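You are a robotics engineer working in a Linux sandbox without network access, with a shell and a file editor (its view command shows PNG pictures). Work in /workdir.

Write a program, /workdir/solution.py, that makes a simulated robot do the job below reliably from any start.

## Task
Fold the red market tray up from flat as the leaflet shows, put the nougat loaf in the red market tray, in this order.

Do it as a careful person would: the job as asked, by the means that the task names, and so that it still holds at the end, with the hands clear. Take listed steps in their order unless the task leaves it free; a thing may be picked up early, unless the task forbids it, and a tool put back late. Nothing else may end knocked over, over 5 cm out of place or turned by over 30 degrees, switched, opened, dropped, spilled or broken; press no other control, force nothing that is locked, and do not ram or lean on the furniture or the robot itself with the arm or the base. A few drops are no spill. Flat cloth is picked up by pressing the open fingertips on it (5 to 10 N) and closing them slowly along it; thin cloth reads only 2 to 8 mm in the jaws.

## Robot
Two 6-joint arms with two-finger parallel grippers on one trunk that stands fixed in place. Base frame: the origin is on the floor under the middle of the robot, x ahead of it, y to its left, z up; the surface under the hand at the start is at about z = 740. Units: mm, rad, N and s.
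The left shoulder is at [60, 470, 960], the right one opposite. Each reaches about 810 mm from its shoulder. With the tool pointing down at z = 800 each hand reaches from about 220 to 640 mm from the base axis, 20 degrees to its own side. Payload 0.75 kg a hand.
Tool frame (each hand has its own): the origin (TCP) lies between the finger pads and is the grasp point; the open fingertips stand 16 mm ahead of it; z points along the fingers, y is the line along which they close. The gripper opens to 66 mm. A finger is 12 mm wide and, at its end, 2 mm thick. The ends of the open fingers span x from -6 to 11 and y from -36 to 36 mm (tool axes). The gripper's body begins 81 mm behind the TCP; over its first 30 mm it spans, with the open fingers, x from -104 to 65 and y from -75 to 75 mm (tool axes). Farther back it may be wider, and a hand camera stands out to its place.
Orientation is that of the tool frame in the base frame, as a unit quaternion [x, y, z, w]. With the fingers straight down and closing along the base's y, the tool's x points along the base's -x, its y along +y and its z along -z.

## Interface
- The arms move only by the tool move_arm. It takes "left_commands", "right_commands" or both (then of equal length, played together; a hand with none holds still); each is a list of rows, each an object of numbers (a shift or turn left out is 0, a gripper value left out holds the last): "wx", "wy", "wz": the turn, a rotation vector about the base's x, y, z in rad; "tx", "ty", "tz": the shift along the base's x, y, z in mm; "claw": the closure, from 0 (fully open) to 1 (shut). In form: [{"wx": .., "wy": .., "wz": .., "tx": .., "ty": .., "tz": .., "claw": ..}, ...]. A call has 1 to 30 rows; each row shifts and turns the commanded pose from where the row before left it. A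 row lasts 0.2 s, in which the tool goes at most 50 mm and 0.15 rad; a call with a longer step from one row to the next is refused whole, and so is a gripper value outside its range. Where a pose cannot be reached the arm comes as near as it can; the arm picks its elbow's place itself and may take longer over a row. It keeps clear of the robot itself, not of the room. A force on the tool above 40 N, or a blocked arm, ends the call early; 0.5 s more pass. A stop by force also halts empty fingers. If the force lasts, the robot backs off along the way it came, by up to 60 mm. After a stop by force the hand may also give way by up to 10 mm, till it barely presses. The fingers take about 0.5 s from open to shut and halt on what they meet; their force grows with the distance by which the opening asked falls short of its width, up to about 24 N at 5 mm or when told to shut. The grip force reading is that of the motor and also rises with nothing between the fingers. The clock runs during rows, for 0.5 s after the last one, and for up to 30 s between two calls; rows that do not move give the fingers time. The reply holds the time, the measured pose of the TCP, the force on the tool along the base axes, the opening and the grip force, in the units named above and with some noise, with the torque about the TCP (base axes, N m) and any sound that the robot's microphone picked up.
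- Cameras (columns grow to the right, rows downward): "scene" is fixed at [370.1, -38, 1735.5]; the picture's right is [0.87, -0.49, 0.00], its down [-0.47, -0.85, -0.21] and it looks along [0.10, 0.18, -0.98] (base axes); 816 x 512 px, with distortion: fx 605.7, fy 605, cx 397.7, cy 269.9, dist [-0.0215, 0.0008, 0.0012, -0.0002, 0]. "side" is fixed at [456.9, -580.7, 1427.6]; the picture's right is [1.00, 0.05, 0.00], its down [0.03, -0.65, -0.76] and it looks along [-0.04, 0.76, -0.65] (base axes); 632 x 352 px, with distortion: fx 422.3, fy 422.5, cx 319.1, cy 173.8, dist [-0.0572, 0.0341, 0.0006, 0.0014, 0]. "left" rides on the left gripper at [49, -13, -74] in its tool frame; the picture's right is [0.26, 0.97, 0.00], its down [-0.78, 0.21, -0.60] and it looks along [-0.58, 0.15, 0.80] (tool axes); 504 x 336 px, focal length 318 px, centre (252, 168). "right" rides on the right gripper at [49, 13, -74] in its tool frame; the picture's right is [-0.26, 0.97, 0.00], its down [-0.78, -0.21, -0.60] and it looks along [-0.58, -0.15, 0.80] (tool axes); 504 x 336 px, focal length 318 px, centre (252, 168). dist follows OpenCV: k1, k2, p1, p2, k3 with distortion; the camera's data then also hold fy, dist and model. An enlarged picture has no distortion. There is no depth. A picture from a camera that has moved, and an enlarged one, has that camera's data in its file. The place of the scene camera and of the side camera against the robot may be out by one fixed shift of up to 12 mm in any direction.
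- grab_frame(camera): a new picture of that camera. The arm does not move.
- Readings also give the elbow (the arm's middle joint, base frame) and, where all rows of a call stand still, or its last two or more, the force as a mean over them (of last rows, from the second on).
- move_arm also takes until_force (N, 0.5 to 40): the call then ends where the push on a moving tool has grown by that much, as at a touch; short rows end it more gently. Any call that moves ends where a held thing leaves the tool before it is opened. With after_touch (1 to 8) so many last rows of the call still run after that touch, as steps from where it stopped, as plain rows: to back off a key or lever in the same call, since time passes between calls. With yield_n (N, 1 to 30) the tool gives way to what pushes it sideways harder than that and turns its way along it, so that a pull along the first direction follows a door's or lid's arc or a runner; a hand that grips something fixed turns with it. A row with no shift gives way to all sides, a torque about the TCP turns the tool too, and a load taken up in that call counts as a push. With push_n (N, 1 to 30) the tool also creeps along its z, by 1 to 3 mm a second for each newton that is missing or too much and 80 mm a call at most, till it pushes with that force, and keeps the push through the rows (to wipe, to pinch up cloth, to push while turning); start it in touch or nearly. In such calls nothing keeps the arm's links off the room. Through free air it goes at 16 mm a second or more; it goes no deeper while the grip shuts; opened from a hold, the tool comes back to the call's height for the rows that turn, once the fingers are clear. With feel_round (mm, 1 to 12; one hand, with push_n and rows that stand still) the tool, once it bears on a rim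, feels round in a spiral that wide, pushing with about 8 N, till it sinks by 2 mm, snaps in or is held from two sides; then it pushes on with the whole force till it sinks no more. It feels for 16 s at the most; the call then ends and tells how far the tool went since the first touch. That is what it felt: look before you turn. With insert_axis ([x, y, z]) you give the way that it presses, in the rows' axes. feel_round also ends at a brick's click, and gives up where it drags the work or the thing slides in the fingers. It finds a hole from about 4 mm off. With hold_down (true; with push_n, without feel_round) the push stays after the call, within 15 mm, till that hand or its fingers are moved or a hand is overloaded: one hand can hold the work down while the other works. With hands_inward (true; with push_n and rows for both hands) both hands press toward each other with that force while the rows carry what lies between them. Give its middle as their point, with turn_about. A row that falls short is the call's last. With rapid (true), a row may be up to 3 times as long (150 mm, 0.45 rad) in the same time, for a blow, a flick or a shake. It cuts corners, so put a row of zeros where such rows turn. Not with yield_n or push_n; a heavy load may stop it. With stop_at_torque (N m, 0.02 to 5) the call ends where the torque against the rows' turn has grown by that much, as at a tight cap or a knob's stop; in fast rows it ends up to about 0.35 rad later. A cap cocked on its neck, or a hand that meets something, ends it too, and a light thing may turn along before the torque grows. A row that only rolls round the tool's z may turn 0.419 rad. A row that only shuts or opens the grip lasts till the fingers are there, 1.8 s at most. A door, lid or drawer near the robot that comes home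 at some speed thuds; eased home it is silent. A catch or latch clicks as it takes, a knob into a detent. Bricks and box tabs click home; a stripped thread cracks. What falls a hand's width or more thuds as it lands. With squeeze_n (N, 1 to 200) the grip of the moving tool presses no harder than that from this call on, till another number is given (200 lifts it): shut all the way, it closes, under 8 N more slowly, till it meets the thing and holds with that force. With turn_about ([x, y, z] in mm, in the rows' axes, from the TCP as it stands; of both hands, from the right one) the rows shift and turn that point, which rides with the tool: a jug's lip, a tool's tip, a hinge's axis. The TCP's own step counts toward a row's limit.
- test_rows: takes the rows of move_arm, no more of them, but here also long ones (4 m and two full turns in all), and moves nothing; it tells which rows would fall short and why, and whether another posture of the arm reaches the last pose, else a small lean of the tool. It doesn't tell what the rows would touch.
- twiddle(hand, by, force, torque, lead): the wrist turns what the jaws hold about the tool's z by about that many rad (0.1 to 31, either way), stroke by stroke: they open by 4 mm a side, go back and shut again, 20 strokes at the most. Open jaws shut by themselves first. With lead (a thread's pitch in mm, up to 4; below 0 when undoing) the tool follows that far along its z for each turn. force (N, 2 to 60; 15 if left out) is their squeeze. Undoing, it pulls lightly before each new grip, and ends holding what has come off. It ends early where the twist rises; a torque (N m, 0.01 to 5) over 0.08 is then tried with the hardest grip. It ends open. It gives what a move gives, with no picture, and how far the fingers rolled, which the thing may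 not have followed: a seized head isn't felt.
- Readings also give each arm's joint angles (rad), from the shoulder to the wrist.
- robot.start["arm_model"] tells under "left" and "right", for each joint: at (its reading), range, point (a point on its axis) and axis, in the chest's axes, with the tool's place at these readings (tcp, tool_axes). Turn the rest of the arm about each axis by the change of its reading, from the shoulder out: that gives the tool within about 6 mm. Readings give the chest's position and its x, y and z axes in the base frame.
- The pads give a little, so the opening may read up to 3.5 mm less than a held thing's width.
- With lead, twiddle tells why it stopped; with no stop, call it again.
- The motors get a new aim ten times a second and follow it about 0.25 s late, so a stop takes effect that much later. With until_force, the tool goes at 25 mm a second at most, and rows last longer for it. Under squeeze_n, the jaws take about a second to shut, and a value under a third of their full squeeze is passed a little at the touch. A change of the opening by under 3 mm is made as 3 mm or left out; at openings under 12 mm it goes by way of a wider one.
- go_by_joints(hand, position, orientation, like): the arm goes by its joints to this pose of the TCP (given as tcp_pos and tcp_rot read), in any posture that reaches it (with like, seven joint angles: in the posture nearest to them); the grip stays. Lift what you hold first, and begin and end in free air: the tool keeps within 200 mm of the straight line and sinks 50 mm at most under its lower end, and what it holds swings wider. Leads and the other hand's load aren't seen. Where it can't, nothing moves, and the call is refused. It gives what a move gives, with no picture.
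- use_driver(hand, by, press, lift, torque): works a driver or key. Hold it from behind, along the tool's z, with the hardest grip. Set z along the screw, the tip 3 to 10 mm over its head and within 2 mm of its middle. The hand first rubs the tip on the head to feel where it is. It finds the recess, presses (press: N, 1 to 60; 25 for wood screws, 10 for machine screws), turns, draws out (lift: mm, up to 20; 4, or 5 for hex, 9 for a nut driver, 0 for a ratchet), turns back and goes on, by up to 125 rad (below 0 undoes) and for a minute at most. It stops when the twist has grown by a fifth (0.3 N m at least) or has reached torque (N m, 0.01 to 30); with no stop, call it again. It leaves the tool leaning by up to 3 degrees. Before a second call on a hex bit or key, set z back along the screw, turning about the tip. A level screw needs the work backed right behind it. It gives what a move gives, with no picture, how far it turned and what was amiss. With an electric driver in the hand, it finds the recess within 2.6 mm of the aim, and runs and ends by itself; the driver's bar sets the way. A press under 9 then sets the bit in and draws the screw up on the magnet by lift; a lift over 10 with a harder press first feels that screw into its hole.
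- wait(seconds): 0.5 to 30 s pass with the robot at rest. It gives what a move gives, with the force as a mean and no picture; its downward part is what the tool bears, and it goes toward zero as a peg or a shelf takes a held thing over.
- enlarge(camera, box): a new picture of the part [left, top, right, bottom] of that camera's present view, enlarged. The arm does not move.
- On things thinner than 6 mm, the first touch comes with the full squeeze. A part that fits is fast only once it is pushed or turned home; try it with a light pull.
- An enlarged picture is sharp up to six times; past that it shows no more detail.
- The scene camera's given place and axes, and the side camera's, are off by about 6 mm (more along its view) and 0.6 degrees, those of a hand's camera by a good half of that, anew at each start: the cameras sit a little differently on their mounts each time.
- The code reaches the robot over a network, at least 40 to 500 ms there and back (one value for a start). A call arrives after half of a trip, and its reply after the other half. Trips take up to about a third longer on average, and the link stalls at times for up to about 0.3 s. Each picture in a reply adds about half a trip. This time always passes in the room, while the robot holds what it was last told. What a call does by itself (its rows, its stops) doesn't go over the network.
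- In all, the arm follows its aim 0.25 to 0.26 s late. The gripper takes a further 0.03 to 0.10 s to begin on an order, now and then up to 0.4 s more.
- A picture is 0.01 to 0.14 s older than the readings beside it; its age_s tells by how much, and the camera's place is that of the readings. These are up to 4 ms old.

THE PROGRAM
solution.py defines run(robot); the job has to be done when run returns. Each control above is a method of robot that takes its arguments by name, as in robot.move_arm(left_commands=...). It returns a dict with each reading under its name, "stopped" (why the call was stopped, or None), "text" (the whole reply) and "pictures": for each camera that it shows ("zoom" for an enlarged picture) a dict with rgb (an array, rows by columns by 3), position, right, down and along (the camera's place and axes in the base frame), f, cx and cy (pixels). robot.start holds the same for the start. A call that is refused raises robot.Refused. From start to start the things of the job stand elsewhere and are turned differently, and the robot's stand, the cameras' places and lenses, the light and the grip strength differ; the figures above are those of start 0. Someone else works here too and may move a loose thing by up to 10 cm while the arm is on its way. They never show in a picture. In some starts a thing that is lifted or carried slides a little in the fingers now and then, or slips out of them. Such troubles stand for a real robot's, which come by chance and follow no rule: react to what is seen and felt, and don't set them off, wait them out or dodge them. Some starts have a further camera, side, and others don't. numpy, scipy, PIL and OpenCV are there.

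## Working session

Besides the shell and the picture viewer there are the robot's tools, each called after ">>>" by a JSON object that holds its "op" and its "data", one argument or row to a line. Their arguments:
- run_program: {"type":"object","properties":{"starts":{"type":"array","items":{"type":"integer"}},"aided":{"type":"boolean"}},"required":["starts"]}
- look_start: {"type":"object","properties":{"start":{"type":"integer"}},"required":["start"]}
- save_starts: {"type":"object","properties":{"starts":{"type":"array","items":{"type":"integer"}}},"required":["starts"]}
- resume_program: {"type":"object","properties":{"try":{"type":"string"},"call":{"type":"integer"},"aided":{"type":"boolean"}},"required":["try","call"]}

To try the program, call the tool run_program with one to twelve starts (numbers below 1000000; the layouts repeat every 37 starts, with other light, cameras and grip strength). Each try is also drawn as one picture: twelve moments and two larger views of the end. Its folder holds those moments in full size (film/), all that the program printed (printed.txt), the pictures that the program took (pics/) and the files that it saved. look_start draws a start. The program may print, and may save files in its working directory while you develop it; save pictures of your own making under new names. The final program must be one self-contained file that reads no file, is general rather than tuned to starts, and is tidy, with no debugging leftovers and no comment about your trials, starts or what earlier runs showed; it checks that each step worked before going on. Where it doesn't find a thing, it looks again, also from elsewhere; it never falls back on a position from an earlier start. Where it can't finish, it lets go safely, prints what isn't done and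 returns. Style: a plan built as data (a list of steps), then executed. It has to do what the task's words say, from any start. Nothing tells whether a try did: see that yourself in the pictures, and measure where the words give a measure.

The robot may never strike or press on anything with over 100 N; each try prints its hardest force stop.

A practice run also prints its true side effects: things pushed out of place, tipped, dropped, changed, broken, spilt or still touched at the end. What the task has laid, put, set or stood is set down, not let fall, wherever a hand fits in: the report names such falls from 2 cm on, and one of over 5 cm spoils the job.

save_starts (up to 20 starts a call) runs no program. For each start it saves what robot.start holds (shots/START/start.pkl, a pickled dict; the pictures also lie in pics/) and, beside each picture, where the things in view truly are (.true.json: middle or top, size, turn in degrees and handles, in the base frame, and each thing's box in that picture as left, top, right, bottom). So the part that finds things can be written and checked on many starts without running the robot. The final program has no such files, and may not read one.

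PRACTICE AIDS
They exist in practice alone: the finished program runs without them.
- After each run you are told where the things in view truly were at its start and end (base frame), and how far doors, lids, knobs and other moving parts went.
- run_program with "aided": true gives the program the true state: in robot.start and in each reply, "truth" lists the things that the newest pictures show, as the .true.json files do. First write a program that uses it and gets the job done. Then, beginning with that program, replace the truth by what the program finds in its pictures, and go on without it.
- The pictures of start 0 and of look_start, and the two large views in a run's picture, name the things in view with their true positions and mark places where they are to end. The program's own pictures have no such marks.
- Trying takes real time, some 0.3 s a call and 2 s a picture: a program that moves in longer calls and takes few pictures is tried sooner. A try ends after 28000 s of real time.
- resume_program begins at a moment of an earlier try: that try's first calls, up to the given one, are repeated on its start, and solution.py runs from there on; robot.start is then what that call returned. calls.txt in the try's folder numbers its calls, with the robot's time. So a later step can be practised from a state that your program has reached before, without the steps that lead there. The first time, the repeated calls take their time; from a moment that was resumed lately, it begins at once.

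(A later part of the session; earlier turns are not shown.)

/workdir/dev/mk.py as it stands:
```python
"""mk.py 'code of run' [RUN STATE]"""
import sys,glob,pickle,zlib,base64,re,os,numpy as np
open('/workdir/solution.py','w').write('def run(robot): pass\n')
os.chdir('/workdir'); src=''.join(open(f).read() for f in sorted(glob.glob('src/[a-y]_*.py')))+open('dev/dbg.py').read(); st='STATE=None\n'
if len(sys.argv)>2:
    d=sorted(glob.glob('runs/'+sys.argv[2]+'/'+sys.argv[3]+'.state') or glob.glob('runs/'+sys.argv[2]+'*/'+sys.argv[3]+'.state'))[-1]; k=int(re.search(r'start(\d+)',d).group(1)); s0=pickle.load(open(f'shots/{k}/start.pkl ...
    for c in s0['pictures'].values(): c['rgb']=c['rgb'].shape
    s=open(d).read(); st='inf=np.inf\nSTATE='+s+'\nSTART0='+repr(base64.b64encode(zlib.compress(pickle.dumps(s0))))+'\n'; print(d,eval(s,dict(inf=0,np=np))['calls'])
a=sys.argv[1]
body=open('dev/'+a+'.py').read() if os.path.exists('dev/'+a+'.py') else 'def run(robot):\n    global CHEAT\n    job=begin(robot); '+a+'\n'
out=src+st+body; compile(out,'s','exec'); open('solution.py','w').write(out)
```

```bash
cd /workdir && sed -n 1,300p src/e_job.py
```

```text
# ---------------------------------------------------------------- the job

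def downward(newtons):
    return vec(0, 0, -newtons)


class Scene:
    """The robot, and what it has seen of the tray and the room."""

    def __init__(self, robot):
        self.rig = Rig(robot)
        self.room = self.rig.room
        self.left, self.right = self.rig.left, self.rig.right
        self.tray = Tray([400, 100, 90] + [0] * len(CREASES))
        self.seen = self.tray.folded({})       # as it was at the last look
        self.misfit = np.inf
        self.rolled = {1: False, -1: False}     # whether the jaws got the two walls of that end together
        self.too_flat = set()           # ears that the jaws have failed to get under

    def arm_at(self, end):
        """The tray lies across the table with its end 1 on the left and its side 1 near the robot."""
        return self.left if end == 1 else self.right

    def park(self, *arms):
        self.rig.travel({arm: shift(300, 430 * arm.side, 945) @ DOWN for arm in arms}, OPEN, squeeze_n=200)

    def views(self):
        """Pictures of the table: the whole scene, and then from the hands for as long as more are asked for."""
        yield self.rig.scene_view()
        for arm, x, y in ((self.right, 470, -250), (self.right, 450, -60), (self.left, 430, 100), (self.left, 450, 260)):
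            yield self.watch(arm, vec(x, y, TABLE), 400, 35)

    def locate_blank(self):
        for view in self.views():
            blank, cover = search_tray([view], self.tray, np.arange(0, 180, 4))
            if cover > 0.5:
                doubt = np.r_[10, 10, 4, np.zeros(len(CREASES))]
                self.tray = fit_outline([view], blank, doubt, (0, 0), (8, 5, 3, 3)).tray
                return
        raise Failed("the blank is not to be seen")

    def locate_loaf(self):
        for view in self.views():
            place, contrast = find_loaf(view, LOAF_GROUND)
            if contrast > LOAF_CONTRAST:
                self.room.loaf = place
                return
        raise Failed("the loaf is not to be seen")

    def survey(self):
        """Find the flat blank, the leaflet, the table's edge and the loaf."""
        view = self.rig.scene_view()
        self.locate_blank()
        leaflet, quality = find_leaflet(view, self.tray)
        self.room.leaflet = leaflet if quality > 0.4 else None
        self.room.near_edge = find_near_edge(view)
        self.locate_loaf()

    def viewpoints(self, arm, centre, distances):
        """Easy poses of the fingertips from which the hand's camera looks at a place, and from how far."""
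        yaw, roll, pitch, distance = grid(np.radians(np.arange(0, 360, 15)), *[np.radians(vec(0, 15, -15, 30, -30))] * 2,
                                          distances).reshape(-1, 4).T
        tools = np.tile(np.eye(4), (len(yaw), 1, 1))
        tools[:, :3, :3] = spun(yaw, 2) @ spun(roll, 0) @ spun(pitch, 1) @ DOWN[:3, :3]
        target = carry(arm.mount, distance[:, None] * vec(0, -0.13, 1))
        tools[:, :3, 3] = centre - np.einsum("nij,nj->ni", tools[:, :3, :3], target)
        tips = tools @ shift(*TIP)
        easy = ((tools @ arm.mount)[:, 2, 2] < -0.6) & (tips[:, 2, 3] > TABLE + 65) & (arm.strain(tips[:, None], self.room) < 1)
        return tips[easy], distance[easy]

    def varied_viewpoints(self, arm, count=6):
        """Views of the blank from close by, in postures that differ as much as they can."""
        tips, distance = self.viewpoints(arm, self.tray.pose[:3, 3], np.arange(290, 500, 40))
        angles = arm.posture(tips @ shift(*-TIP))
        chosen, apart = [], np.linalg.norm(angles - angles.mean(axis=0), axis=1)
        for _ in range(count):
            chosen.append((apart / distance ** 2).argmax())
            apart = np.linalg.norm(angles[:, None] - angles[chosen], axis=2).min(axis=1)
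        return tips[sorted(chosen, key=lambda i: angles[i, 5])]

    def calibrate(self):
        """Learn from the flat blank what the joint readings and the cameras' places are off by."""
        sights = []
        for arm in (self.left, self.right):
            for tips in self.varied_viewpoints(arm):
                self.rig.travel({arm: tips})
                sights.append(sight_of(arm, self.rig.hand_view(arm), self.tray))
            self.park(arm)
        mounts = {arm: arm.mount for arm in (self.left, self.right)}
        places, self.misfit = calibrate([self.left, self.right], mounts, [(self.tray, [s for s in sights if s])])
        self.tray = self.tray.moved(places[0])
        self.park(self.left, self.right)
        view = self.rig.scene_view(self.tray.pose[:3, 3], 230)
        self.rig.scene_error += fit_outline([view], self.tray, 0, (10, 0.01), (60, 40, 20, 12, 8, 5, 3)).cameras[0]

    def get_ready(self):
        self.park(self.left, self.right)
        self.survey()
        self.calibrate()
        self.survey()

    def watch(self, arm, centre, distance=400, slope=50):
        """Take a picture of a place with a hand's camera, from the side of that hand."""
        options = []
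        for heading, lean in product((-90, -70, -50), (slope - 28, slope - 38)):
            tool = rot_z(heading * arm.side) @ rot_y(-lean) @ DOWN
            tool[:3, 3] = centre - carry(tool @ arm.mount, vec(0, -0.15, 1) * distance)
            options.append(Option(tool @ shift(*TIP), [tool @ shift(*TIP)]))
        self.rig.travel({arm: self.easiest(arm, options)}, OPEN, squeeze_n=200)
        return self.rig.hand_view(arm)

    def look(self, arm, *creases):
        """See where the tray is now and how it is folded; these creases have been worked on."""
        centre = self.tray.pose[:3, 3]
        views = [self.watch(arm, centre), self.rig.scene_view(centre, 250)]
        self.seen = read_tray(views, self.tray, self.seen, creases)
        self.tray = self.seen.folded({})

    def rate(self, arm, options, motions):
        """For each option and each motion of the tray, how awkward that would be: up to 1 will do."""
        crowding = {id(tray): tray for option in options for tray in option.trays}
        crowding = {key: self.crowding(tray, motions) for key, tray in crowding.items()}
        return np.array([np.max([arm.strain(motions[:, None] @ option.poses, self.room),
                                 *(crowding[id(tray)] for tray in option.trays)], axis=0) + option.handicap
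                         for option in options])

    def crowding(self, tray, motions):
        return (50 - self.room.clearance(carry(motions, tray.rim()[0][::6, 1])).min(axis=1)) / 40

    def easiest(self, arm, options):
        """The choice of the first option that is easy enough, else that of the easiest."""
        options = list(options)
        return options[np.maximum(self.rate(arm, options, np.eye(4)[None])[:, 0], 0.75).argmin()].choice

    def handier(self, options):
        return min((self.left, self.right), key=lambda arm: self.rate(arm, options, np.eye(4)[None]).min())

    def stations(self):
        """A grid of places to which the tray might be moved; only a standing wall lets it be turned."""
        yaws = (80, 90, 100) if wall_grips(self.tray) else self.tray.place[2:]
        return grid(np.arange(self.room.near_edge + 90, 480, 14), np.arange(-50, 330, 35), yaws)

    def strain_at(self, places, needs):
        """How awkward it would be with the tray at each of these places to meet all needs (arm, options)."""
        motions = on_table(places.reshape(-1, 3)) @ inverse(self.tray.pose)
        strains = [self.rate(arm, list(options), motions).min(axis=0) for arm, options in needs]
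        return np.max(strains, axis=0).reshape(places.shape[:-1])

    def best_station(self, needs, later):
        """Where the tray had best be for the needs, and if possible for later ones; and the strain there."""
        places, here = self.stations(), self.tray.place
        halfway = on_table((places + here).reshape(-1, 3) / 2) @ inverse(self.tray.pose)
        strains = np.maximum(self.strain_at(places, needs), self.crowding(self.tray, halfway).reshape(places.shape[:-1]))
        cost = (np.maximum(strains, 0.8) + maximum_filter(strains, (3, 1, 1)) / 3
                + np.linalg.norm((places - here)[..., :2], axis=-1) / 2000 + np.abs(places[..., 2] - 90) / 200)
        if later:
            cost += np.minimum(self.strain_at(places, later), 1.2) / 2
        return places.reshape(-1, 3)[cost.argmin()], strains.flat[cost.argmin()]


class Hands(Scene):
    """Single moves of the hands."""

    def approach(self, arm, pose, opening, squeeze=200):
        """Travel to a place behind the pose, along the fingers, and go in."""
        self.rig.travel({arm: self.rig.aloft(run_up(pose))}, opening, squeeze_n=squeeze)
        self.rig.move({arm: [Way(run_up(pose))]}, free=True)
        self.rig.move({arm: [Way(pose)]}, step=12)

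    def shut(self, arm, *poses):
        """Go through the poses and shut the jaws at the last; tells whether they hold card."""
        self.rig.move({arm: [*map(Way, poses), Way(poses[-1], opening=0)]}, rest=3)
        return arm.opening > 0.4

    def release(self, arm, pose, opening):
        """Go to the pose, open the jaws there and draw the fingers off."""
        self.rig.move({arm: [Way(pose), Way(pose), Way(pose, opening=opening), Way(pose),
                             Way(pose @ shift(0, 0, -RUN_UP - 10))]})

    def withdraw(self):
        """Open both jaws where they are and take the hands away."""
        for arm in (self.right, self.left):
            self.let_up(arm, min(OPEN, arm.opening + 16))
        self.park(self.left, self.right)

    def let_up(self, arm, opening=None):
        """Take the load off the fingertips where they are, then lift them."""
        tips, arm.aim = arm.tips, arm.tool
        self.rig.move({arm: [Way(tips), Way(shift(0, 0, 3) @ tips, opening=opening), Way(shift(0, 0, 12) @ tips),
                             Way(shift(0, 0, 70) @ tips)]})

    def drag(self, arm, path):
        """Press the fingertips on the blank and pull it along bit by bit, easing off where the push grows."""
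        way = path[-1, :3, 3] - path[0, :3, 3]
        pull, press, lag = 2.5 * way / (np.linalg.norm(way) + 2), 8, np.zeros(6)
        self.approach(arm, path[0], 56)
        for poses in (path[:1], *np.array_split(path[1:], len(path) // 3 + 1), path[-1:]):
            self.rig.move({arm: [Way(displaced(pose, lag), pull + downward(press)) for pose in poses]}, step=10, rest=1)
            lag = np.clip(lag + 0.7 * difference(poses[-1], arm.tips) * (1, 1, 0, 0, 0, 1), -GIVE / 3, GIVE / 3)
            press -= max(0, arm.force[2] - 15) / 2
        self.let_up(arm)

    def slide(self, arm, path):
        """Take the tray by a long wall and slide it along."""
        self.approach(arm, path[0], 30)
        if self.shut(arm, path[0]):
            self.rig.move({arm: [Way(shift(0, 0, 1) @ pose) for pose in path]})
            self.release(arm, path[-1], 30)
        else:
            self.release(arm, path[0], 30)

    def move_tray(self, goal):
        grips = wall_grips(self.tray)
        options = list(along_route(grips or floor_grips(), route_to(self.tray.place, goal)))
        arm = self.handier(options)
        (self.slide if grips else self.drag)(arm, self.easiest(arm, options))
        self.tray = self.tray.moved(goal)
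        self.look(arm)

    def make_room(self, list_needs, now=None):
        """Move the tray till so many of the needs, which are listed anew for each place of it, can be met."""
        for _ in range(4):
            needs = list_needs()
            here = self.strain_at(self.tray.place, needs[:now])
            if here < 0.97 and self.tray.place[0] > self.room.near_edge + 75:
                return
            goal, there = self.best_station(needs[:now], needs[now or len(needs):])
            if here < there + 0.08 and self.tray.place[0] > self.room.near_edge + 75:
                return
            self.move_tray(goal)


class Job(Hands):
    """The steps of the job."""

    def pinch_ear(self, arm, ear, press=13):
        """Start a flat ear: one fingertip holds the card down, the other lifts the ear's edge."""
        level, flip = self.easiest(arm, pinch_options(self.tray, ear))
        force = downward(press)
        self.approach(arm, shift(0, 0, 10) @ level @ rot_x(3) @ flip, OPEN)
        self.rig.move({arm: [Way(level @ rot_x(3) @ flip, force * share) for share in (0, 0, 0.3, 0.6, 1)]}, step=3)
        for roll in np.arange(2.3, -1, -0.35):
            tips = level @ rot_x(roll)
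            self.rig.move({arm: [Way(tips @ flip, force)]})
            if arm.moment @ level[:3, 0] > -0.01 * press:
                break
        self.rig.move({arm: [Way(tips @ flip, force, 44)]}, rest=5, squeeze_n=7)
        pivot = tips @ shift(0, arm.opening / 2, 0)
        self.rig.move({arm: [Way(pivot @ rot_x(-tilt) @ flip, force) for tilt in np.arange(0, 46, 2.5)]},
                      point=TIP + vec(0, flip[1, 1] * arm.opening / 2, 0))
        self.let_up(arm, OPEN)
        self.tray[ear] = 22
        self.too_flat.discard(ear)

    def seize(self, arm, bite):
        self.approach(arm, bite.entry, bite.opening)
        return self.shut(arm, bite.touch, bite.touch, bite.shut)

    def lift_wall(self, arm, ear):
        bite, path, place = self.easiest(arm, lift_options(self.tray, ear))
        if not self.seize(arm, bite):
            self.too_flat.add(ear)
            return self.release(arm, bite.shut, 30)
        self.rig.move({arm: [Way(pose) for pose in path[:-2]]}, rest=12)
        self.rig.move({arm: [Way(path[-2])]}, step=15)
        self.release(arm, path[-1], 36)
        self.tray = self.tray.moved(place).folded({("wall", ear[2]): 30})

    def bend_wall(self, arm, wall):
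        bite, path, place = self.easiest(arm, bend_options(self.tray, wall))
        if not self.seize(arm, bite):
            return self.release(arm, bite.shut, 30)
        self.rig.move({arm: [Way(pose) for pose in path[:-1]]}, rest=1)
        self.rig.wait(5)
        self.release(arm, path[-1], 30)
        self.tray = self.tray.moved(place).folded({wall: 72})

    def wall_needs(self, ear):
        """What is left to do to raise the wall of this ear."""
        tray, wall, needs = self.tray, ("wall", ear[2]), []
        if tray[wall] < 18:
            if tray[ear] < 13 or ear in self.too_flat:
                needs.append(pinch_options(tray, ear))
                tray = tray.folded({ear: 24})
            needs.append(lift_options(tray, ear))
            tray = tray.folded({wall: 30})
        return [(self.left, list(options)) for options in (*needs, bend_options(tray, wall))]

    def walls_up(self):
        return sum(self.tray[wall] > 71 for wall in WALLS)

    def next_ear(self):
        """The ear by which to go on: the one furthest along, or else the first that is easy, the far wall first."""
        ears = [("ear", end, side) for side in (-1, 1) for end in (1, -1) if self.tray["wall", side] <= 71]
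        needs = {ear: self.wall_needs(ear) for ear in ears}
        strains = {}
        for ear in ears:
            if len(needs[ear]) < 3:
```

```bash
cd /workdir && sed -n 301,600p src/e_job.py; cat src/f_plan.py src/z_run.py; cat dev/dbg.py
```

```text
                strains[ear] = len(needs[ear]) - 9
        for ear in ears:
            if min(strains.values(), default=9) > 0.95:
                strains[ear] = max(self.strain_at(self.stations(), [need]).min() for need in needs[ear])
        return min(strains, key=strains.get)

    def raise_wall(self):
        """Do the next thing towards a long wall: start an ear, lift the wall by it, or fold the wall."""
        ear = self.next_ear()
        wall, left_to_do = ("wall", ear[2]), len(self.wall_needs(ear))
        self.make_room(lambda: self.wall_needs(ear), 1)
        if left_to_do == 3:
            self.pinch_ear(self.left, ear)
        elif left_to_do == 2:
            self.lift_wall(self.left, ear)
        else:
            self.bend_wall(self.left, wall)
        self.look(self.left, wall, ear)

    def end_needs(self, end):
        """All that is still to be done at an end."""
        worker, tray = self.arm_at(end), self.tray
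        work = [*(tuck_options(tray, ear) for ear in self.loose_ears(end)), crease_options(tray, end),
                roll_options(tray.folded({("outer", end): 21}), end)]
        return [(self.arm_at(-end), list(hold_options(tray, end))), *((worker, list(options)) for options in work)]

    def hold(self, end):
        """Grip the near wall with the hand from the other end; gives that grip, and the one that sets it upright."""
        holder = self.arm_at(-end)
        grips = self.easiest(holder, hold_options(self.tray, end))
        self.approach(holder, grips[0], 30)
        if not self.shut(holder, grips[0]):
            self.release(holder, grips[0], 30)
            self.look(holder, *WALLS)
            raise Missed("the near wall")
        self.rig.move({holder: [Way(grips[0], downward(5))]})
        self.tray["wall", 1] = max(self.tray["wall", 1], 84)
        self.look(self.arm_at(end))
        return grips

    def let_go(self, holder, grip):
        self.release(holder, grip, 26)
        self.look(holder, *WALLS)

    def loose_ears(self, end):
        return [ear for ear in (("ear", end, 1), ("ear", end, -1)) if self.tray[ear] < 70]

    def tuck_ears(self, end):
        self.make_room(lambda: self.end_needs(end))
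        arm, (grip, _) = self.arm_at(end), self.hold(end)
        for ear in self.loose_ears(end):
            path = self.easiest(arm, tuck_options(self.tray, ear))
            self.approach(arm, path[0], 34)
            if self.shut(arm, path[0]):
                self.rig.move({arm: [Way(pose) for pose in path[1:-1]]})
                self.rig.wait(4)
                self.release(arm, path[-1], 20)
                self.tray[ear] = 85
            else:
                self.release(arm, path[0], 34)
            self.look(arm, ear)
        self.let_go(self.arm_at(-end), grip)

    def reach_under(self, end, grip, way):
        """Get a fingertip under an end that lies flat, while the holder lifts the tray."""
        holder = self.arm_at(-end)
        self.rig.move({holder: [Way(grip), Way(shift(0, 0, 30) @ grip)]}, step=10)
        self.approach(self.arm_at(end), way.pose, way.opening)
        self.rig.move({holder: [Way(shift(0, 0, 15) @ grip), Way(grip), Way(grip, downward(5))]}, rest=2)

    def crease_end(self, end, grip):
        """Fold the crease between the outer wall and the top so far that it stays square."""
        arm = self.arm_at(end)
        scoop, fold, push = self.easiest(arm, crease_options(self.tray, end))
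        self.reach_under(end, grip, scoop[0])
        self.rig.follow(arm, scoop[1:])
        if not self.shut(arm, fold[0]):
            return self.release(arm, fold[0], 30)
        self.rig.move({arm: [Way(pose) for pose in fold[1:]]}, step=8, rest=1)
        for way in push[:-2]:
            self.rig.move({arm: [way]}, step=8)
        self.rig.wait(4)
        self.rig.move({arm: push[-2:] + [Way(run_up(push[-1].pose))]}, step=15)
        self.tray = self.tray.folded({("outer", end): 12, ("top", end): 76, ("inner", end): 2})

    def stroke(self, end, low):
        """Squeeze the two walls of an end together and stroke them downwards, which draws the inner one home.

        Its two tabs click when they are home. Tells whether the jaws got the walls together."""
        arm, high = self.arm_at(end), shift(0, 0, 9) @ low
        for squeeze in (8, 12, 16):
            self.rig.move({arm: [Way(high, opening=14)]}, step=4)
            self.rig.move({arm: [Way(high, opening=0)]}, rest=7, squeeze_n=squeeze)
            self.rig.move({arm: [Way(low, downward(1.3 * squeeze))]}, step=2, rest=3)
            together = arm.opening < 9
            self.rig.move({arm: [Way(low), Way(low, opening=14 if together else 45)]}, rest=3)
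            if self.rig.clicks >= 2 + 2 * self.end_closed(-end) or not together:
                break
        self.release(arm, low, 20 if together else 45)
        return together

    def roll_end(self, end, grip, upright):
        arm, holder = self.arm_at(end), self.arm_at(-end)
        ways, shut = self.easiest(arm, roll_options(self.tray, end))
        if self.tray["outer", end] < 18:
            self.reach_under(end, grip, ways[0])
        else:
            self.approach(arm, ways[0].pose, OPEN)
        self.rig.follow(arm, ways[1:3])
        self.rig.move({holder: [Way(upright, downward(5))]}, rest=2)
        self.rig.follow(arm, ways[3:])
        self.rolled[end] = self.stroke(end, shut)
        angles = (89, 86, 94) if self.rolled[end] else (55, 48, 65)
        self.tray = self.tray.folded({**dict(zip(flap(end), angles)), ("wall", 1): 89, ("wall", -1): 84,
                                      ("ear", end, 1): 90, ("ear", end, -1): 90})

    def close_end(self, end):
        self.make_room(lambda: self.end_needs(end))
        arm, (grip, upright) = self.arm_at(end), self.hold(end)
        if not self.end_creased(end):
            self.crease_end(end, grip)
            self.look(arm, *flap(end))
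        if self.end_creased(end):
            self.roll_end(end, grip, upright)
            self.look(arm, *flap(end), *WALLS)
            grip = upright
        self.let_go(self.arm_at(-end), grip)

    def end_creased(self, end):
        return self.tray["top", end] + self.tray["inner", end] > 35

    def end_closed(self, end):
        return self.rolled[end] and self.tray["outer", end] > 78

    def reach_for_loaf(self, place, grip):
        """Take a last look at the loaf from just above it, come down and shut the jaws; gives its place."""
        arm, self.room.loaf = self.right, None
        self.rig.travel({arm: on_table(place) @ above_loaf(grip)}, OPEN)
        self.rig.move({arm: [Way(on_table(place) @ above_loaf(grip))]}, free=True)
        seen, contrast = find_loaf(self.rig.hand_view(arm), around(place, 12, 3), 0.45)
        if contrast < LOAF_CONTRAST / 2.5 or np.abs(seen - place).max() > 10:      # the hand shades it
            raise Missed("the loaf")
        self.rig.move({arm: [Way(on_table(seen) @ pose) for pose in (above_loaf(grip), grip)]}, step=12)
        self.grip_loaf(on_table(seen) @ grip)
        return seen

    def grip_loaf(self, pose):
        self.rig.move({self.right: [Way(pose, opening=0)]}, rest=7, squeeze_n=LOAF_SQUEEZE)
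        self.check_grip()

    def check_grip(self):
        if not LOAF[1] - 13 < self.right.opening < LOAF[1] + 3:
            self.leave_loaf()
            raise Missed("the loaf")

    def leave_loaf(self):
        arm = self.right
        tips, arm.aim = arm.tips, arm.tool
        self.rig.move({arm: [Way(tips), Way(tips, opening=62), Way(tips), Way(tips), Way(shift(0, 0, 70) @ tips)]}, step=15)

    def slide_loaf(self, goal):
        arm, place, self.room.loaf = self.right, self.loaf_towards(goal[2]), None
        grip = inverse(on_table(place)) @ self.easiest(arm, along_route(loaf_grips(), route_to(place, goal)))[0]
        path = on_table(route_to(self.reach_for_loaf(place, grip), goal)) @ grip
        self.rig.move({arm: [Way(pose, downward(-2)) for pose in path]}, rest=2)
        self.leave_loaf()

    def loaf_towards(self, yaw):
        """The loaf's place, with the yaw as near to this one as its symmetry allows."""
        return vec(*self.room.loaf[:2], yaw + wrap(self.room.loaf[2] - yaw, 180))

    def loaf_aside(self):
        x, y, _ = carry(on_table(self.room.loaf), np.r_[LOAF_CORNERS, (LOAF_CORNERS + np.roll(LOAF_CORNERS, 1, 0)) / 2]).T
        return np.all((y < -222) | (y < -160) & (x > 530))

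    def clear_loaf(self):
        """Slide the loaf to the right, out of the way of the tray."""
        try:
            self.slide_loaf(vec(545, -262, 0))
        finally:
            self.park(self.right)
            self.locate_loaf()

    def square_walls(self):
        """Set the long walls upright; the ears in the closed ends hold them there."""
        for wall in WALLS:
            if self.tray[wall] < 86:
                options = list(square_options(self.tray, wall))
                arm = self.handier(options)
                grip, upright = self.easiest(arm, options)
                self.approach(arm, grip, 26)
                self.shut(arm, grip)
                self.rig.move({arm: [Way(upright)]}, rest=6)
                self.release(arm, upright, 20)
                self.tray[wall] = 89
                self.look(arm, wall)

    def seat_tabs(self):
        """Till all four tabs have clicked, press on the top of each end; close one again that has sprung open."""
        for end in (1, -1):
            arm = self.arm_at(end)
            if self.rig.clicks < 4:
                self.look(arm, *flap(end))
                if self.end_closed(end):
                    self.press_top(arm, end)
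                else:
                    self.close_end(end)

    def press_top(self, arm, end):
        top, clicks = self.easiest(arm, top_options(self.tray, end)), self.rig.clicks
        self.approach(arm, shift(0, 0, 6) @ top, 30)
        for newtons in (2, 4, 6, 8, 10):
            if self.rig.clicks < clicks + 2:
                self.rig.move({arm: [Way(top, downward(newtons))]}, step=3, rest=3)
        self.let_up(arm)
        self.look(arm)

    def loaf_needs(self):
        poses = self.tray.pose @ np.r_[[shift(LOAF_WAITS) @ LEFT_END_GRIP], SEESAW[::3] @ RIGHT_END_GRIP,
                                       [SEESAW[-1] @ RIGHT_END_GRIP]]
        return [(self.left, list(hold_options(self.tray, -1))), (self.right, [Option(None, poses)])]

    def walk_loaf_in(self):
        arm, bearing = self.right, downward(-1.5)
        place = self.reach_for_loaf(self.loaf_towards(self.tray.place[2]), LEFT_END_GRIP)
        leaning = leaning_path(place, self.tray) @ LEFT_END_GRIP
        self.rig.move({arm: [Way(pose, bearing) for pose in leaning]}, step=8, rest=2)
        self.check_grip()
        seesaw = self.tray.pose @ SEESAW @ RIGHT_END_GRIP
        self.rig.move({arm: [Way(leaning[-1], opening=OPEN), *map(Way, [leaning[-1]] * 3), Way(seesaw[0])]}, step=15)
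        self.grip_loaf(seesaw[0])
        self.rig.move({arm: [Way(pose, bearing) for pose in seesaw[1:]] + [Way(seesaw[-1], downward(1))]}, step=8, rest=2)
        self.leave_loaf()

    def loaf_in_tray(self):
        """The loaf's x, y and yaw in the tray's frame."""
        place = self.loaf_towards(self.tray.place[2])
        return vec(*carry(inverse(self.tray.pose), on_table(place)[:3, 3])[:2], place[2] - self.tray.place[2])

    def loaf_is_in(self):
        return np.all(np.abs(self.loaf_in_tray()) < (22, 28, 20))

    def put_loaf(self):
        """Slide the loaf up to the tray's right end or, if it is there, walk it in."""
        try:
            if np.all(np.abs(self.loaf_in_tray() - (LOAF_WAITS, 0, 0)) < (20, 30, 15)):
                _, grip = self.hold(-1)
                try:
                    self.walk_loaf_in()
                finally:
                    self.release(self.left, grip, 20)
            else:
                self.room.tray = self.tray.place
                self.slide_loaf(vec(*carry(self.tray.pose, vec(LOAF_WAITS, 0, 0))[:2], self.tray.place[2]))
        finally:
            self.room.tray = None
            self.park(self.left, self.right)
            self.locate_loaf()

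    def place_tray(self):
        self.make_room(self.loaf_needs)


# ---------------------------------------------------------------- the plan

Step = namedtuple("Step", "name do done tries")

PLAN = [
    Step("find the blank and the loaf", Job.get_ready, lambda job: job.misfit < 3, 3),
    Step("move the loaf out of the way", Job.clear_loaf, Job.loaf_aside, 4),
    Step("raise the first long wall", Job.raise_wall, lambda job: job.walls_up() >= 1, 10),
    Step("raise the second long wall", Job.raise_wall, lambda job: job.walls_up() == 2, 10),
    Step("turn in the right ears", lambda job: job.tuck_ears(-1), lambda job: not job.loose_ears(-1), 3),
    Step("turn in the left ears", lambda job: job.tuck_ears(1), lambda job: not job.loose_ears(1), 3),
    Step("close the left end", lambda job: job.close_end(1), lambda job: job.end_closed(1), 4),
    Step("close the right end", lambda job: job.close_end(-1), lambda job: job.end_closed(-1), 4),
    Step("set the long walls upright", Job.square_walls, lambda job: min(job.tray[wall] for wall in WALLS) > 85, 2),
    Step("press the tabs home", Job.seat_tabs, lambda job: job.rig.clicks >= 4, 3),
    Step("bring the tray within reach of both hands", Job.place_tray, lambda job: job.strain_at(job.tray.place, job.loaf_needs()) < 1.05, 2),
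    Step("put the loaf in the tray", Job.put_loaf, Job.loaf_is_in, 8),
]


def carry_out(job, step):
    for _ in range(step.tries):
        if step.done(job):
            return
        try:
            step.do(job)
        except Missed as missed:
            print(f"{step.name}: missed {missed}")
    if not step.done(job):
        raise Failed("it did not work")


def run(robot):
    job = Job(robot)
    for number, step in enumerate(PLAN):
        try:
            carry_out(job, step)
        except (Failed, robot.Refused) as trouble:
            print(f"Could not {step.name}: {trouble}.")
            print("Not done:", "; ".join(later.name for later in PLAN[number:]))
            return job.withdraw()
    print("The tray is folded and the loaf lies in it.")
import time,pickle,inspect,traceback
np.set_printoptions(precision=1, suppress=True, linewidth=200)
LOG=open('log.txt','w'); T0=time.time(); CHEAT=False
def log(*a): print(*a,file=LOG,flush=True)
def truth(job): return {t['name'].replace('red market tray','').strip():t for t in job.rig.reply.get('truth',[])}
def true_tray(job):
    T=truth(job)
    if '' not in T: return None
    t=T['']; y=job.tray.values[2]; y=y+wrap(t['yaw']-y,180); tr=Tray([*np.array([*t['centre'][:2],y])+getattr(job,'off',0)]+[0]*12); fl=1 if abs(wrap(y-t['yaw']))<90 else -1
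    for k in CREASES: tr[k]=np.nan
    for n,x in T.items():
        if 'now' not in x: continue
        e=fl*(1 if 'right' in n else -1); s=fl*(-1 if 'front' in n else 1)
        k=('ear',e,s) if 'ear' in n else ('outer',e) if 'outer' in n else ('top',e) if 'top' in n else ('inner',e) if 'inner' in n else ('wall',s)
        tr[k]=x['now']
    return tr
def nm(k): return k[0][0]+''.join('+-'[i<0] for i in k[1:])
def st(tr): return '@%.0f,%.0f/%.0f '%tuple(tr.values[:3])+' '.join('%s=%.0f'%(nm(k),tr[k]) for k in CREASES if abs(tr[k])>1.5)
def change(job):
    tr=true_tray(job)
    if tr is None: return ''
    old=getattr(job,'_old',Tray([0]*15)); out=[]
    if np.abs(tr.place-old.place).max()>1.5: out.append('@%.0f,%.0f/%.0f'%tuple(tr.place)); old.values[:3]=tr.place
    for k in CREASES:
        if abs(tr[k]-old[k])>1.5: out.append('%s=%.0f'%(nm(k),tr[k])); old[k]=tr[k]
    lo=truth(job).get('nougat loaf')
    if lo:
        p=np.array([*lo['centre'],lo['yaw']])
        if np.abs(p-getattr(job,'_lo',p*0)).max()>1.5: out.append('loaf%.0f,%.0f,%.0f/%.0f'%tuple(p)+' t%d'%lo['tilt']); job._lo=p
    lf=truth(job).get('leaflet')
    if lf:
        p=np.array([*lf['centre'],lf['yaw']]); job._lf=getattr(job,'_lf',p)
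        if np.abs(p-job._lf).max()>1.5: out.append('LEAFLET MOVED %s'%(p-job._lf)); job._lf=p
    job._old=old; tl=truth(job)['']['tilt']
    return ' '.join(out)+(' tilt%d'%tl if tl else '')
def side(job,rad=130,cam='side'):
    if cam not in job.rig.robot.start['pictures']: return
    c=job.rig.robot.start['pictures'][cam]; x,y,z=carry(inverse(camera_pose(c)),job.tray.pose[:3,3]+[0,0,30]); H,W=c['rgb'].shape[:2]; hh=min(rad*c['f']/z,H/2); hw=hh*W/H
    u=np.clip(c['cx']+c['f']*x/z,hw,W-hw); v=np.clip(c['cy']+c['f']*y/z,hh,H-hh); job.rig.take(job.rig.robot.enlarge(camera=cam,box=[int(u-hw),int(v-hh),int(u+hw),int(v+hh)]))
def save(job,name):
    L=lambda v:None if v is None else np.asarray(v).tolist()
    s=dict(arms={a.name:{k:getattr(a,k).tolist() for k in('zero','slack','mount','command','aim')} for a in job.rig.arms.values()},scene=job.rig.scene_error.tolist(),tray=job.tray.values.tolist(),calls=job.rig.robot.n,clicks=job.rig.clicks,
           room={k:L(v) for k,v in vars(job.room).items()},job={k:v for k,v in vars(job).items() if k in KEEP})
    open(name+'.state','w').write(repr(s)); log('## saved',name,'call',job.rig.robot.n,'real %.0f'%(time.time()-T0),'sim %.0f'%job.rig.robot.t)
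KEEP=('misfit','rolled','off','extra')
class Count:
    def __init__(s,r,n=0,start=None): s.r=r; s.n=n; s.t=0; s.start=start or r.start; s.Refused=r.Refused
    def __getattr__(s,k):
        def f(**kw):
            s.n+=1; r=getattr(s.r,k)(**kw); s.t=r.get('time',s.t)
            for l in r['text'].split('\n'):
                if l.strip() and not l.startswith(('time','left_','right_','chest','truth','stops so far','left joints allow','right joints allow')) and (k in('move_arm','wait') or 'heard' in l): log('   TEXT',s.n,l[:150])
            return r
        return f
_move=Rig.move
def _logged(s,paths,*a,**k):
    ok=_move(s,paths,*a,**k); job=s.job
    names=[f.function for f in inspect.stack(0)[1:5] if f.function not in('<lambda>','carry_out','run')]
    I=inverse(job.tray.pose); out=''
    for arm in paths:
        e=difference(I@arm.tips,I@arm.aim@shift(*TIP))
        out+=' %s e%s r%s F%s w%.1f'%(arm.name[0],e[:3].round().astype(int).tolist(),np.degrees(e[3:]).round().astype(int).tolist(),(I[:3,:3]@arm.force).round().astype(int).tolist(),arm.opening)
    log('  ',s.robot.n,'<'.join(names[:2]),out.replace(', ',','),'|',change(job))
    return ok
Rig.move=_logged
_read=read_tray
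def read_tray(views,expected,before,creases):
    job=JOB; tr=_read(views,expected,before,creases); t=true_tray(job)
    pickle.dump(dict(views=[(v.rgb.astype('u1'),v.pose,v.focal,v.centre) for v in views],expected=expected.values,before=before.values,creases=creases,truth=None if t is None else t.values),open('look%03d.pkl'%job.rig.robot.n,'wb'))
    log('LOOK',job.rig.robot.n,st(tr))
    if t is not None:
        d=Tray(np.nan_to_num(tr.values-t.values)); log('   off',d.place,' '.join('%s%+.0f'%(nm(k),d[k]) for k in CREASES if abs(d[k])>3))
        if CHEAT: tr=Tray(np.where(np.isnan(t.values),tr.values,t.values))
    return tr
class Dev(Job):
    def easiest(s,arm,options):
        o=list(options); r=s.rate(arm,o,np.eye(4)[None])[:,0]; i=np.maximum(r,.75).argmin(); who=inspect.stack(0)[1].function
        if who!='watch' or r[i]>1: log(' *',who,arm.name,'option',i,'strain %.2f'%(r[i]-o[i].handicap))
        return o[i].choice
    def move_tray(s,goal): log(' * to',goal); super().move_tray(goal)
    def survey(s):
        super().survey(); t=true_tray(s); log('SURVEY',st(s.tray),t and s.tray.place-t.place,vars(s.room),'misfit',s.misfit); s.loafoff()
    off=[0,0,0]
    def loafoff(s):
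        t=truth(s).get('nougat loaf')
        if t and s.room.loaf is not None: d=s.room.loaf-[*t['centre'][:2],t['yaw']]; d[2]=wrap(d[2],180); log('LOAF',s.room.loaf,'off',d,'z',t['centre'][2],'tilt',t['tilt'])
    def roll_end(s,end,grip,upright): s.extra=[grip.tolist(),upright.tolist()]; save(s,'roll%d'%s.rig.robot.n); super().roll_end(end,grip,upright)
    def locate_loaf(s): super().locate_loaf(); s.loafoff()
    def reach_for_loaf(s,place,grips): r=super().reach_for_loaf(place,grips); log('SEEN',r,'expected',place); return r
def begin(robot):
    global JOB
    if STATE is None: job=Dev(Count(robot))
    else:
        import base64,zlib
        s0=pickle.loads(zlib.decompress(base64.b64decode(START0)))
        for c in s0['pictures'].values(): c['rgb']=np.zeros(c['rgb'],'u1')
        job=Dev(Count(robot,STATE['calls'],s0))
        for a in job.rig.arms.values():
            for k,v in STATE['arms'][a.name].items(): setattr(a,k,np.array(v))
        for k,v in STATE['room'].items(): setattr(job.room,k,np.array(v) if isinstance(v,list) else v)
        vars(job).update(STATE['job'])
        job.rig.scene_error=np.array(STATE['scene']); job.tray=Tray(STATE['tray']); job.seen=job.tray.folded({}); job.rig.take(robot.start); job.rig.clicks=STATE.get('clicks',0)
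    job.rig.job=JOB=job
    return job
def play(job,first=0,last=99):
    for i,step in list(enumerate(PLAN))[first:last+1]:
        log('#### STEP',i,step.name)
        try: carry_out(job,step)
        except Exception: log(traceback.format_exc()[-900:]); save(job,'fail'); print('FAILED',step.name); return
        if i==0 and true_tray(job) is not None: job.off=(job.tray.place-true_tray(job).place).tolist()
        save(job,'s%d'%i)
    print('finished',st(job.tray))
```

```bash
cd /workdir && python3 dev/mk.py 'play(job)' && wc solution.py
```

```text
 1714  9630 84029 solution.py
```

>>> {"op": "run_program", "data": {
  "starts": [28,3,31,20,10,6,8,12,13,15,18,19],
  "aided": true
}}

```text
start 28: the program ran to its end; ended at 1611 s after 680 calls; force stops 1, the hardest at 40 N; side effects: none; picture: runs/077_start28/film.png
truly, at the start (base frame, mm): red market tray middle [445.0, 103.0, 741.0], turned 170.0 degrees; nougat loaf middle [440.0, -219.0, 757.0], turned -110.0 degrees; red market tray inside top [444.0, 99.0, 742.0], turned 170.0 degrees; red market tray right front ear middle [349.0, 195.0, 741.0], turned to 0.0 degrees (shut 90.0, open 0.0); red market tray right outer wall middle [332.0, 123.0, 741.0], turned to 0.0 degrees (shut 90.0, open 0.0); red market tray front wall middle [458.0, 177.0, 741.0], turned to -0.0 degrees (shut 90.0, open 0.0); red market tray right wall top middle [307.0, 127.0, 741.0], turned to -0.0 degrees (shut 90.0, open 0.0); red market tray right inner wall middle [282.0, 132.0, 741.0], turned to -0.0 degrees (shut 90.0, open 0.0); red market tray right back ear middle [323.0, 49.0, 741.0], turned to 0.0 degrees (shut 90.0, open 0.0); red market tray back wall middle [432.0, 28.0, 741.0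], turned to -0.0 degrees (shut 90.0, open 0.0); red market tray left front ear middle [567.0, 157.0, 741.0], turned to -0.0 degrees (shut 90.0, open 0.0); red market tray left outer wall middle [557.0, 83.0, 741.0], turned to 0.0 degrees (shut 90.0, open 0.0); red market tray left wall top middle [583.0, 79.0, 741.0], turned to -0.0 degrees (shut 90.0, open 0.0); red market tray left back ear middle [541.0, 11.0, 741.0], turned to 0.0 degrees (shut 90.0, open 0.0); red market tray left inner wall middle [608.0, 74.0, 741.0], turned to -0.0 degrees (shut 90.0, open 0.0)
truly, at the end (base frame, mm): red market tray middle [403.0, -44.0, 741.0], turned 89.0 degrees; nougat loaf middle [402.0, -47.0, 759.0], turned 90.0 degrees; red market tray inside top [399.0, -44.0, 742.0], turned 89.0 degrees; red market tray left wall top middle [401.0, -133.0, 788.0], turned to 91.0 degrees (shut 90.0, open 0.0); red market tray left back ear middle [371.0, -132.0, 763.0], turned to 89.4 degrees (shut 90.0, open 0.0); red market tray left outer wall middle [401.0, -135.0, 765.0], turned to 89.4 degrees (shut 90.0, open 0.0); red market tray left inner wall middle [401.0, -130.0, 765.0], turned to 89.0 degrees (shut 90.0, open 0.0); red market tray left front ear middle [431.0, -133.0, 763.0], turned to 89.4 degrees (shut 90.0, open 0.0); red market tray right wall top middle [405.0, 45.0, 788.0], turned to 88.5 degrees (shut 90.0, open 0.0); red market tray right back ear middle [375.0, 45.0, 763.0], turned to 89.4 degrees (shut 90.0, open 0.0); red market tray right outer wall middle [405.0, 47.0, 765.0], turned to 89.4 degrees (shut 90.0, open 0.0); red market tray back wall middle [351.0, -43.0, 765.0], turned to 90.2 degrees (shut 90.0, open 0.0); red market tray right inner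 wall middle [405.0, 42.0, 765.0], turned to 90.6 degrees (shut 90.0, open 0.0)
truly, parts that move: red market tray right front ear turns from 90 (shut) to 0 (open) degrees: 0 at the start, -0.3 to 144.9 on the way, 89.4 at the end; red market tray right outer wall turns from 90 (shut) to 0 (open) degrees: 0 at the start, -5.2 to 90.4 on the way, 89.4 at the end; red market tray front wall turns from 90 (shut) to 0 (open) degrees: -0 at the start, -0 to 130.1 on the way, 89.2 at the end; red market tray right wall top turns from 90 (shut) to 0 (open) degrees: -0 at the start, -1.8 to 128.5 on the way, 88.5 at the end; red market tray right inner wall turns from 90 (shut) to 0 (open) degrees: -0 at the start, -6.5 to 119.5 on the way, 90.6 at the end; red market tray right back ear turns from 90 (shut) to 0 (open) degrees: 0 at the start, 0 to 142.9 on the way, 89.4 at the end; red market tray back wall turns from 90 (shut) to 0 (open) degrees: -0 at the start, -0.3 to 130.1 on the way, 90.2 at the end; red market tray left front ear turns from 90 (shut) to 0 (open) degrees: -0 at the start, -0 to 144 on the way, 89.4 at the end
finished @401,-40/90 w+=92 e++=86 e-+=90 w-=91 e+-=85 e--=90 o+=90 t+=58 i+=48 o-=87 t-=81 i-=94

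start 3: the program ran to its end; ended at 756 s after 250 calls; force stops 0; side effects: none; picture: runs/077_start3/film.png
truly, at the start (base frame, mm): red market tray middle [466.0, 37.0, 741.0], turned -51.0 degrees; nougat loaf middle [435.0, -216.0, 757.0], turned -169.0 degrees; red market tray inside top [469.0, 39.0, 742.0], turned -51.0 degrees; red market tray left inner wall middle [361.0, 165.0, 741.0], turned to -0.0 degrees (shut 90.0, open 0.0); red market tray left wall top middle [377.0, 145.0, 741.0], turned to -0.0 degrees (shut 90.0, open 0.0); red market tray left outer wall middle [393.0, 125.0, 741.0], turned to 0.0 degrees (shut 90.0, open 0.0); red market tray left back ear middle [453.0, 169.0, 741.0], turned to 0.0 degrees (shut 90.0, open 0.0); red market tray left front ear middle [339.0, 75.0, 741.0], turned to -0.0 degrees (shut 90.0, open 0.0); red market tray back wall middle [525.0, 85.0, 741.0], turned to -0.0 degrees (shut 90.0, open 0.0); red market tray right front ear middle [480.0, -96.0, 741.0], turned to 0.0 degrees (shut 90.0, open 0.0); red market tray front wall middle [408.0, -11.0, 741.0], turned to -0.0 degrees (shut 90.0, open 0.0); red market tray right outer wall middle [539.0, -52.0, 741.0], turned to 0.0 degrees (shut 90.0, open 0.0); red market tray right wall top middle [555.0, -71.0, 741.0], turned to -0.0 degrees (shut 90.0, open 0.0); red market tray right inner wall middle [571.0, -91.0, 741.0], turned to -0.0 degrees (shut 90.0, open 0.0); red market tray right back ear middle [594.0, -2.0, 741.0], turned to 0.0 degrees (shut 90.0, open 0.0); leaflet middle [787.0, 150.0, 873.0], turned -95.0 degrees
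truly, at the end (base frame, mm): red market tray middle [412.0, -20.0, 741.0], turned -97.0 degrees; nougat loaf middle [539.0, -267.0, 757.0], turned 180.0 degrees; red market tray inside top [416.0, -20.0, 742.0], turned -97.0 degrees; red market tray left front ear middle [367.0, 97.0, 763.0], turned to 13.1 degrees (shut 90.0, open 0.0); red market tray left inner wall middle [432.0, 145.0, 742.0], turned to 0.9 degrees (shut 90.0, open 0.0); red market tray left wall top middle [429.0, 120.0, 741.0], turned to 0.8 degrees (shut 90.0, open 0.0); red market tray left outer wall middle [426.0, 94.0, 741.0], turned to 0.1 degrees (shut 90.0, open 0.0); red market tray left back ear middle [479.0, 84.0, 763.0], turned to 10.0 degrees (shut 90.0, open 0.0); red market tray front wall middle [349.0, -12.0, 762.0], turned to 60.6 degrees (shut 90.0, open 0.0); red market tray back wall middle [470.0, -26.0, 764.0], turned to 75.2 degrees (shut 90.0, open 0.0); red market tray right inner wall middle [393.0, -184.0, 741.0], turned to -0.0 degrees (shut 90.0, open 0.0); red market tray right wall top middle [396.0, -159.0, 741.0], turned to 0.8 degrees (shut 90.0, open 0.0); red market tray right front ear middle [337.0, -122.0, 760.0], turned to -1.1 degrees (shut 90.0, open 0.0); red market tray right outer wall middle [399.0, -133.0, 741.0], turned to -0.0 degrees (shut 90.0, open 0.0); red market tray right back ear middle [457.0, -136.0, 762.0], turned to -0.7 degrees (shut 90.0, open 0.0); leaflet middle [787.0, 150.0, 873.0], turned -95.0 degrees
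truly, parts that move: red market tray left inner wall turns from 90 (shut) to 0 (open) degrees: -0 at the start, -0 to 2 on the way, 0.9 at the end; red market tray left wall top turns from 90 (shut) to 0 (open) degrees: -0 at the start, -0 to 2.5 on the way, 0.8 at the end; red market tray left outer wall turns from 90 (shut) to 0 (open) degrees: 0 at the start, -5.8 to 1.1 on the way, 0.1 at the end; red market tray left back ear turns from 90 (shut) to 0 (open) degrees: 0 at the start, 0 to 53.9 on the way, 10 at the end; red market tray left front ear turns from 90 (shut) to 0 (open) degrees: -0 at the start, -0 to 54.6 on the way, 13.1 at the end; red market tray back wall turns from 90 (shut) to 0 (open) degrees: -0 at the start, -0 to 132.1 on the way, 75.2 at the end; red market tray right front ear turns from 90 (shut) to 0 (open) degrees: 0 at the start, -1.2 to 1.3 on the way, -1.1 at the end; red market tray front wall turns from 90 (shut) to 0 (open) degrees: -0 at the start, -0 to 130.3 on the way, 60.6 at the end
turn in the right ears: missed the near wall
turn in the right ears: missed the near wall
turn in the right ears: missed the near wall
FAILED turn in the right ears

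start 31: the program ran to its end; ended at 1622 s after 584 calls; force stops 0; side effects: none; picture: runs/077_start31/film.png
truly, at the start (base frame, mm): red market tray middle [303.0, 160.0, 741.0], turned 92.0 degrees; nougat loaf middle [395.0, -249.0, 757.0], turned -75.0 degrees; red market tray inside top [299.0, 160.0, 742.0], turned 92.0 degrees; red market tray right front ear middle [374.0, 273.0, 741.0], turned to 0.0 degrees (shut 90.0, open 0.0); red market tray right outer wall middle [300.0, 275.0, 741.0], turned to 0.0 degrees (shut 90.0, open 0.0); red market tray right wall top middle [299.0, 301.0, 741.0], turned to -0.0 degrees (shut 90.0, open 0.0); red market tray front wall middle [378.0, 162.0, 741.0], turned to -0.0 degrees (shut 90.0, open 0.0); red market tray right inner wall middle [298.0, 326.0, 741.0], turned to -0.0 degrees (shut 90.0, open 0.0); leaflet middle [592.0, 135.0, 873.0], turned -80.0 degrees; red market tray left inner wall middle [307.0, -5.0, 741.0], turned to -0.0 degrees (shut 90.0, open 0.0); red market tray left wall top middle [307.0, 20.0, 741.0], turned to -0.0 degrees (shut 90.0, open 0.0); red market tray left front ear middle [380.0, 52.0, 741.0], turned to -0.0 degrees (shut 90.0, open 0.0); red market tray right back ear middle [226.0, 269.0, 741.0], turned to 0.0 degrees (shut 90.0, open 0.0); red market tray left outer wall middle [306.0, 46.0, 741.0], turned to 0.0 degrees (shut 90.0, open 0.0); red market tray back wall middle [227.0, 158.0, 741.0], turned to -0.0 degrees (shut 90.0, open 0.0); red market tray left back ear middle [232.0, 48.0, 741.0], turned to 0.0 degrees (shut 90.0, open 0.0)
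truly, at the end (base frame, mm): red market tray middle [300.0, 269.0, 741.0], turned 120.0 degrees; nougat loaf middle [548.0, -255.0, 757.0], turned 0.0 degrees; red market tray inside top [296.0, 267.0, 742.0], turned 120.0 degrees; red market tray right front ear middle [296.0, 394.0, 762.0], turned to 9.4 degrees (shut 90.0, open 0.0); red market tray right inner wall middle [217.0, 412.0, 742.0], turned to 0.8 degrees (shut 90.0, open 0.0); red market tray right wall top middle [230.0, 390.0, 741.0], turned to 0.9 degrees (shut 90.0, open 0.0); red market tray right outer wall middle [243.0, 368.0, 741.0], turned to 0.0 degrees (shut 90.0, open 0.0); red market tray right back ear middle [191.0, 334.0, 760.0], turned to 1.2 degrees (shut 90.0, open 0.0); red market tray front wall middle [354.0, 300.0, 762.0], turned to 63.5 degrees (shut 90.0, open 0.0); red market tray back wall middle [245.0, 237.0, 762.0], turned to 60.4 degrees (shut 90.0, open 0.0); red market tray left front ear middle [408.0, 203.0, 761.0], turned to 0.4 degrees (shut 90.0, open 0.0)
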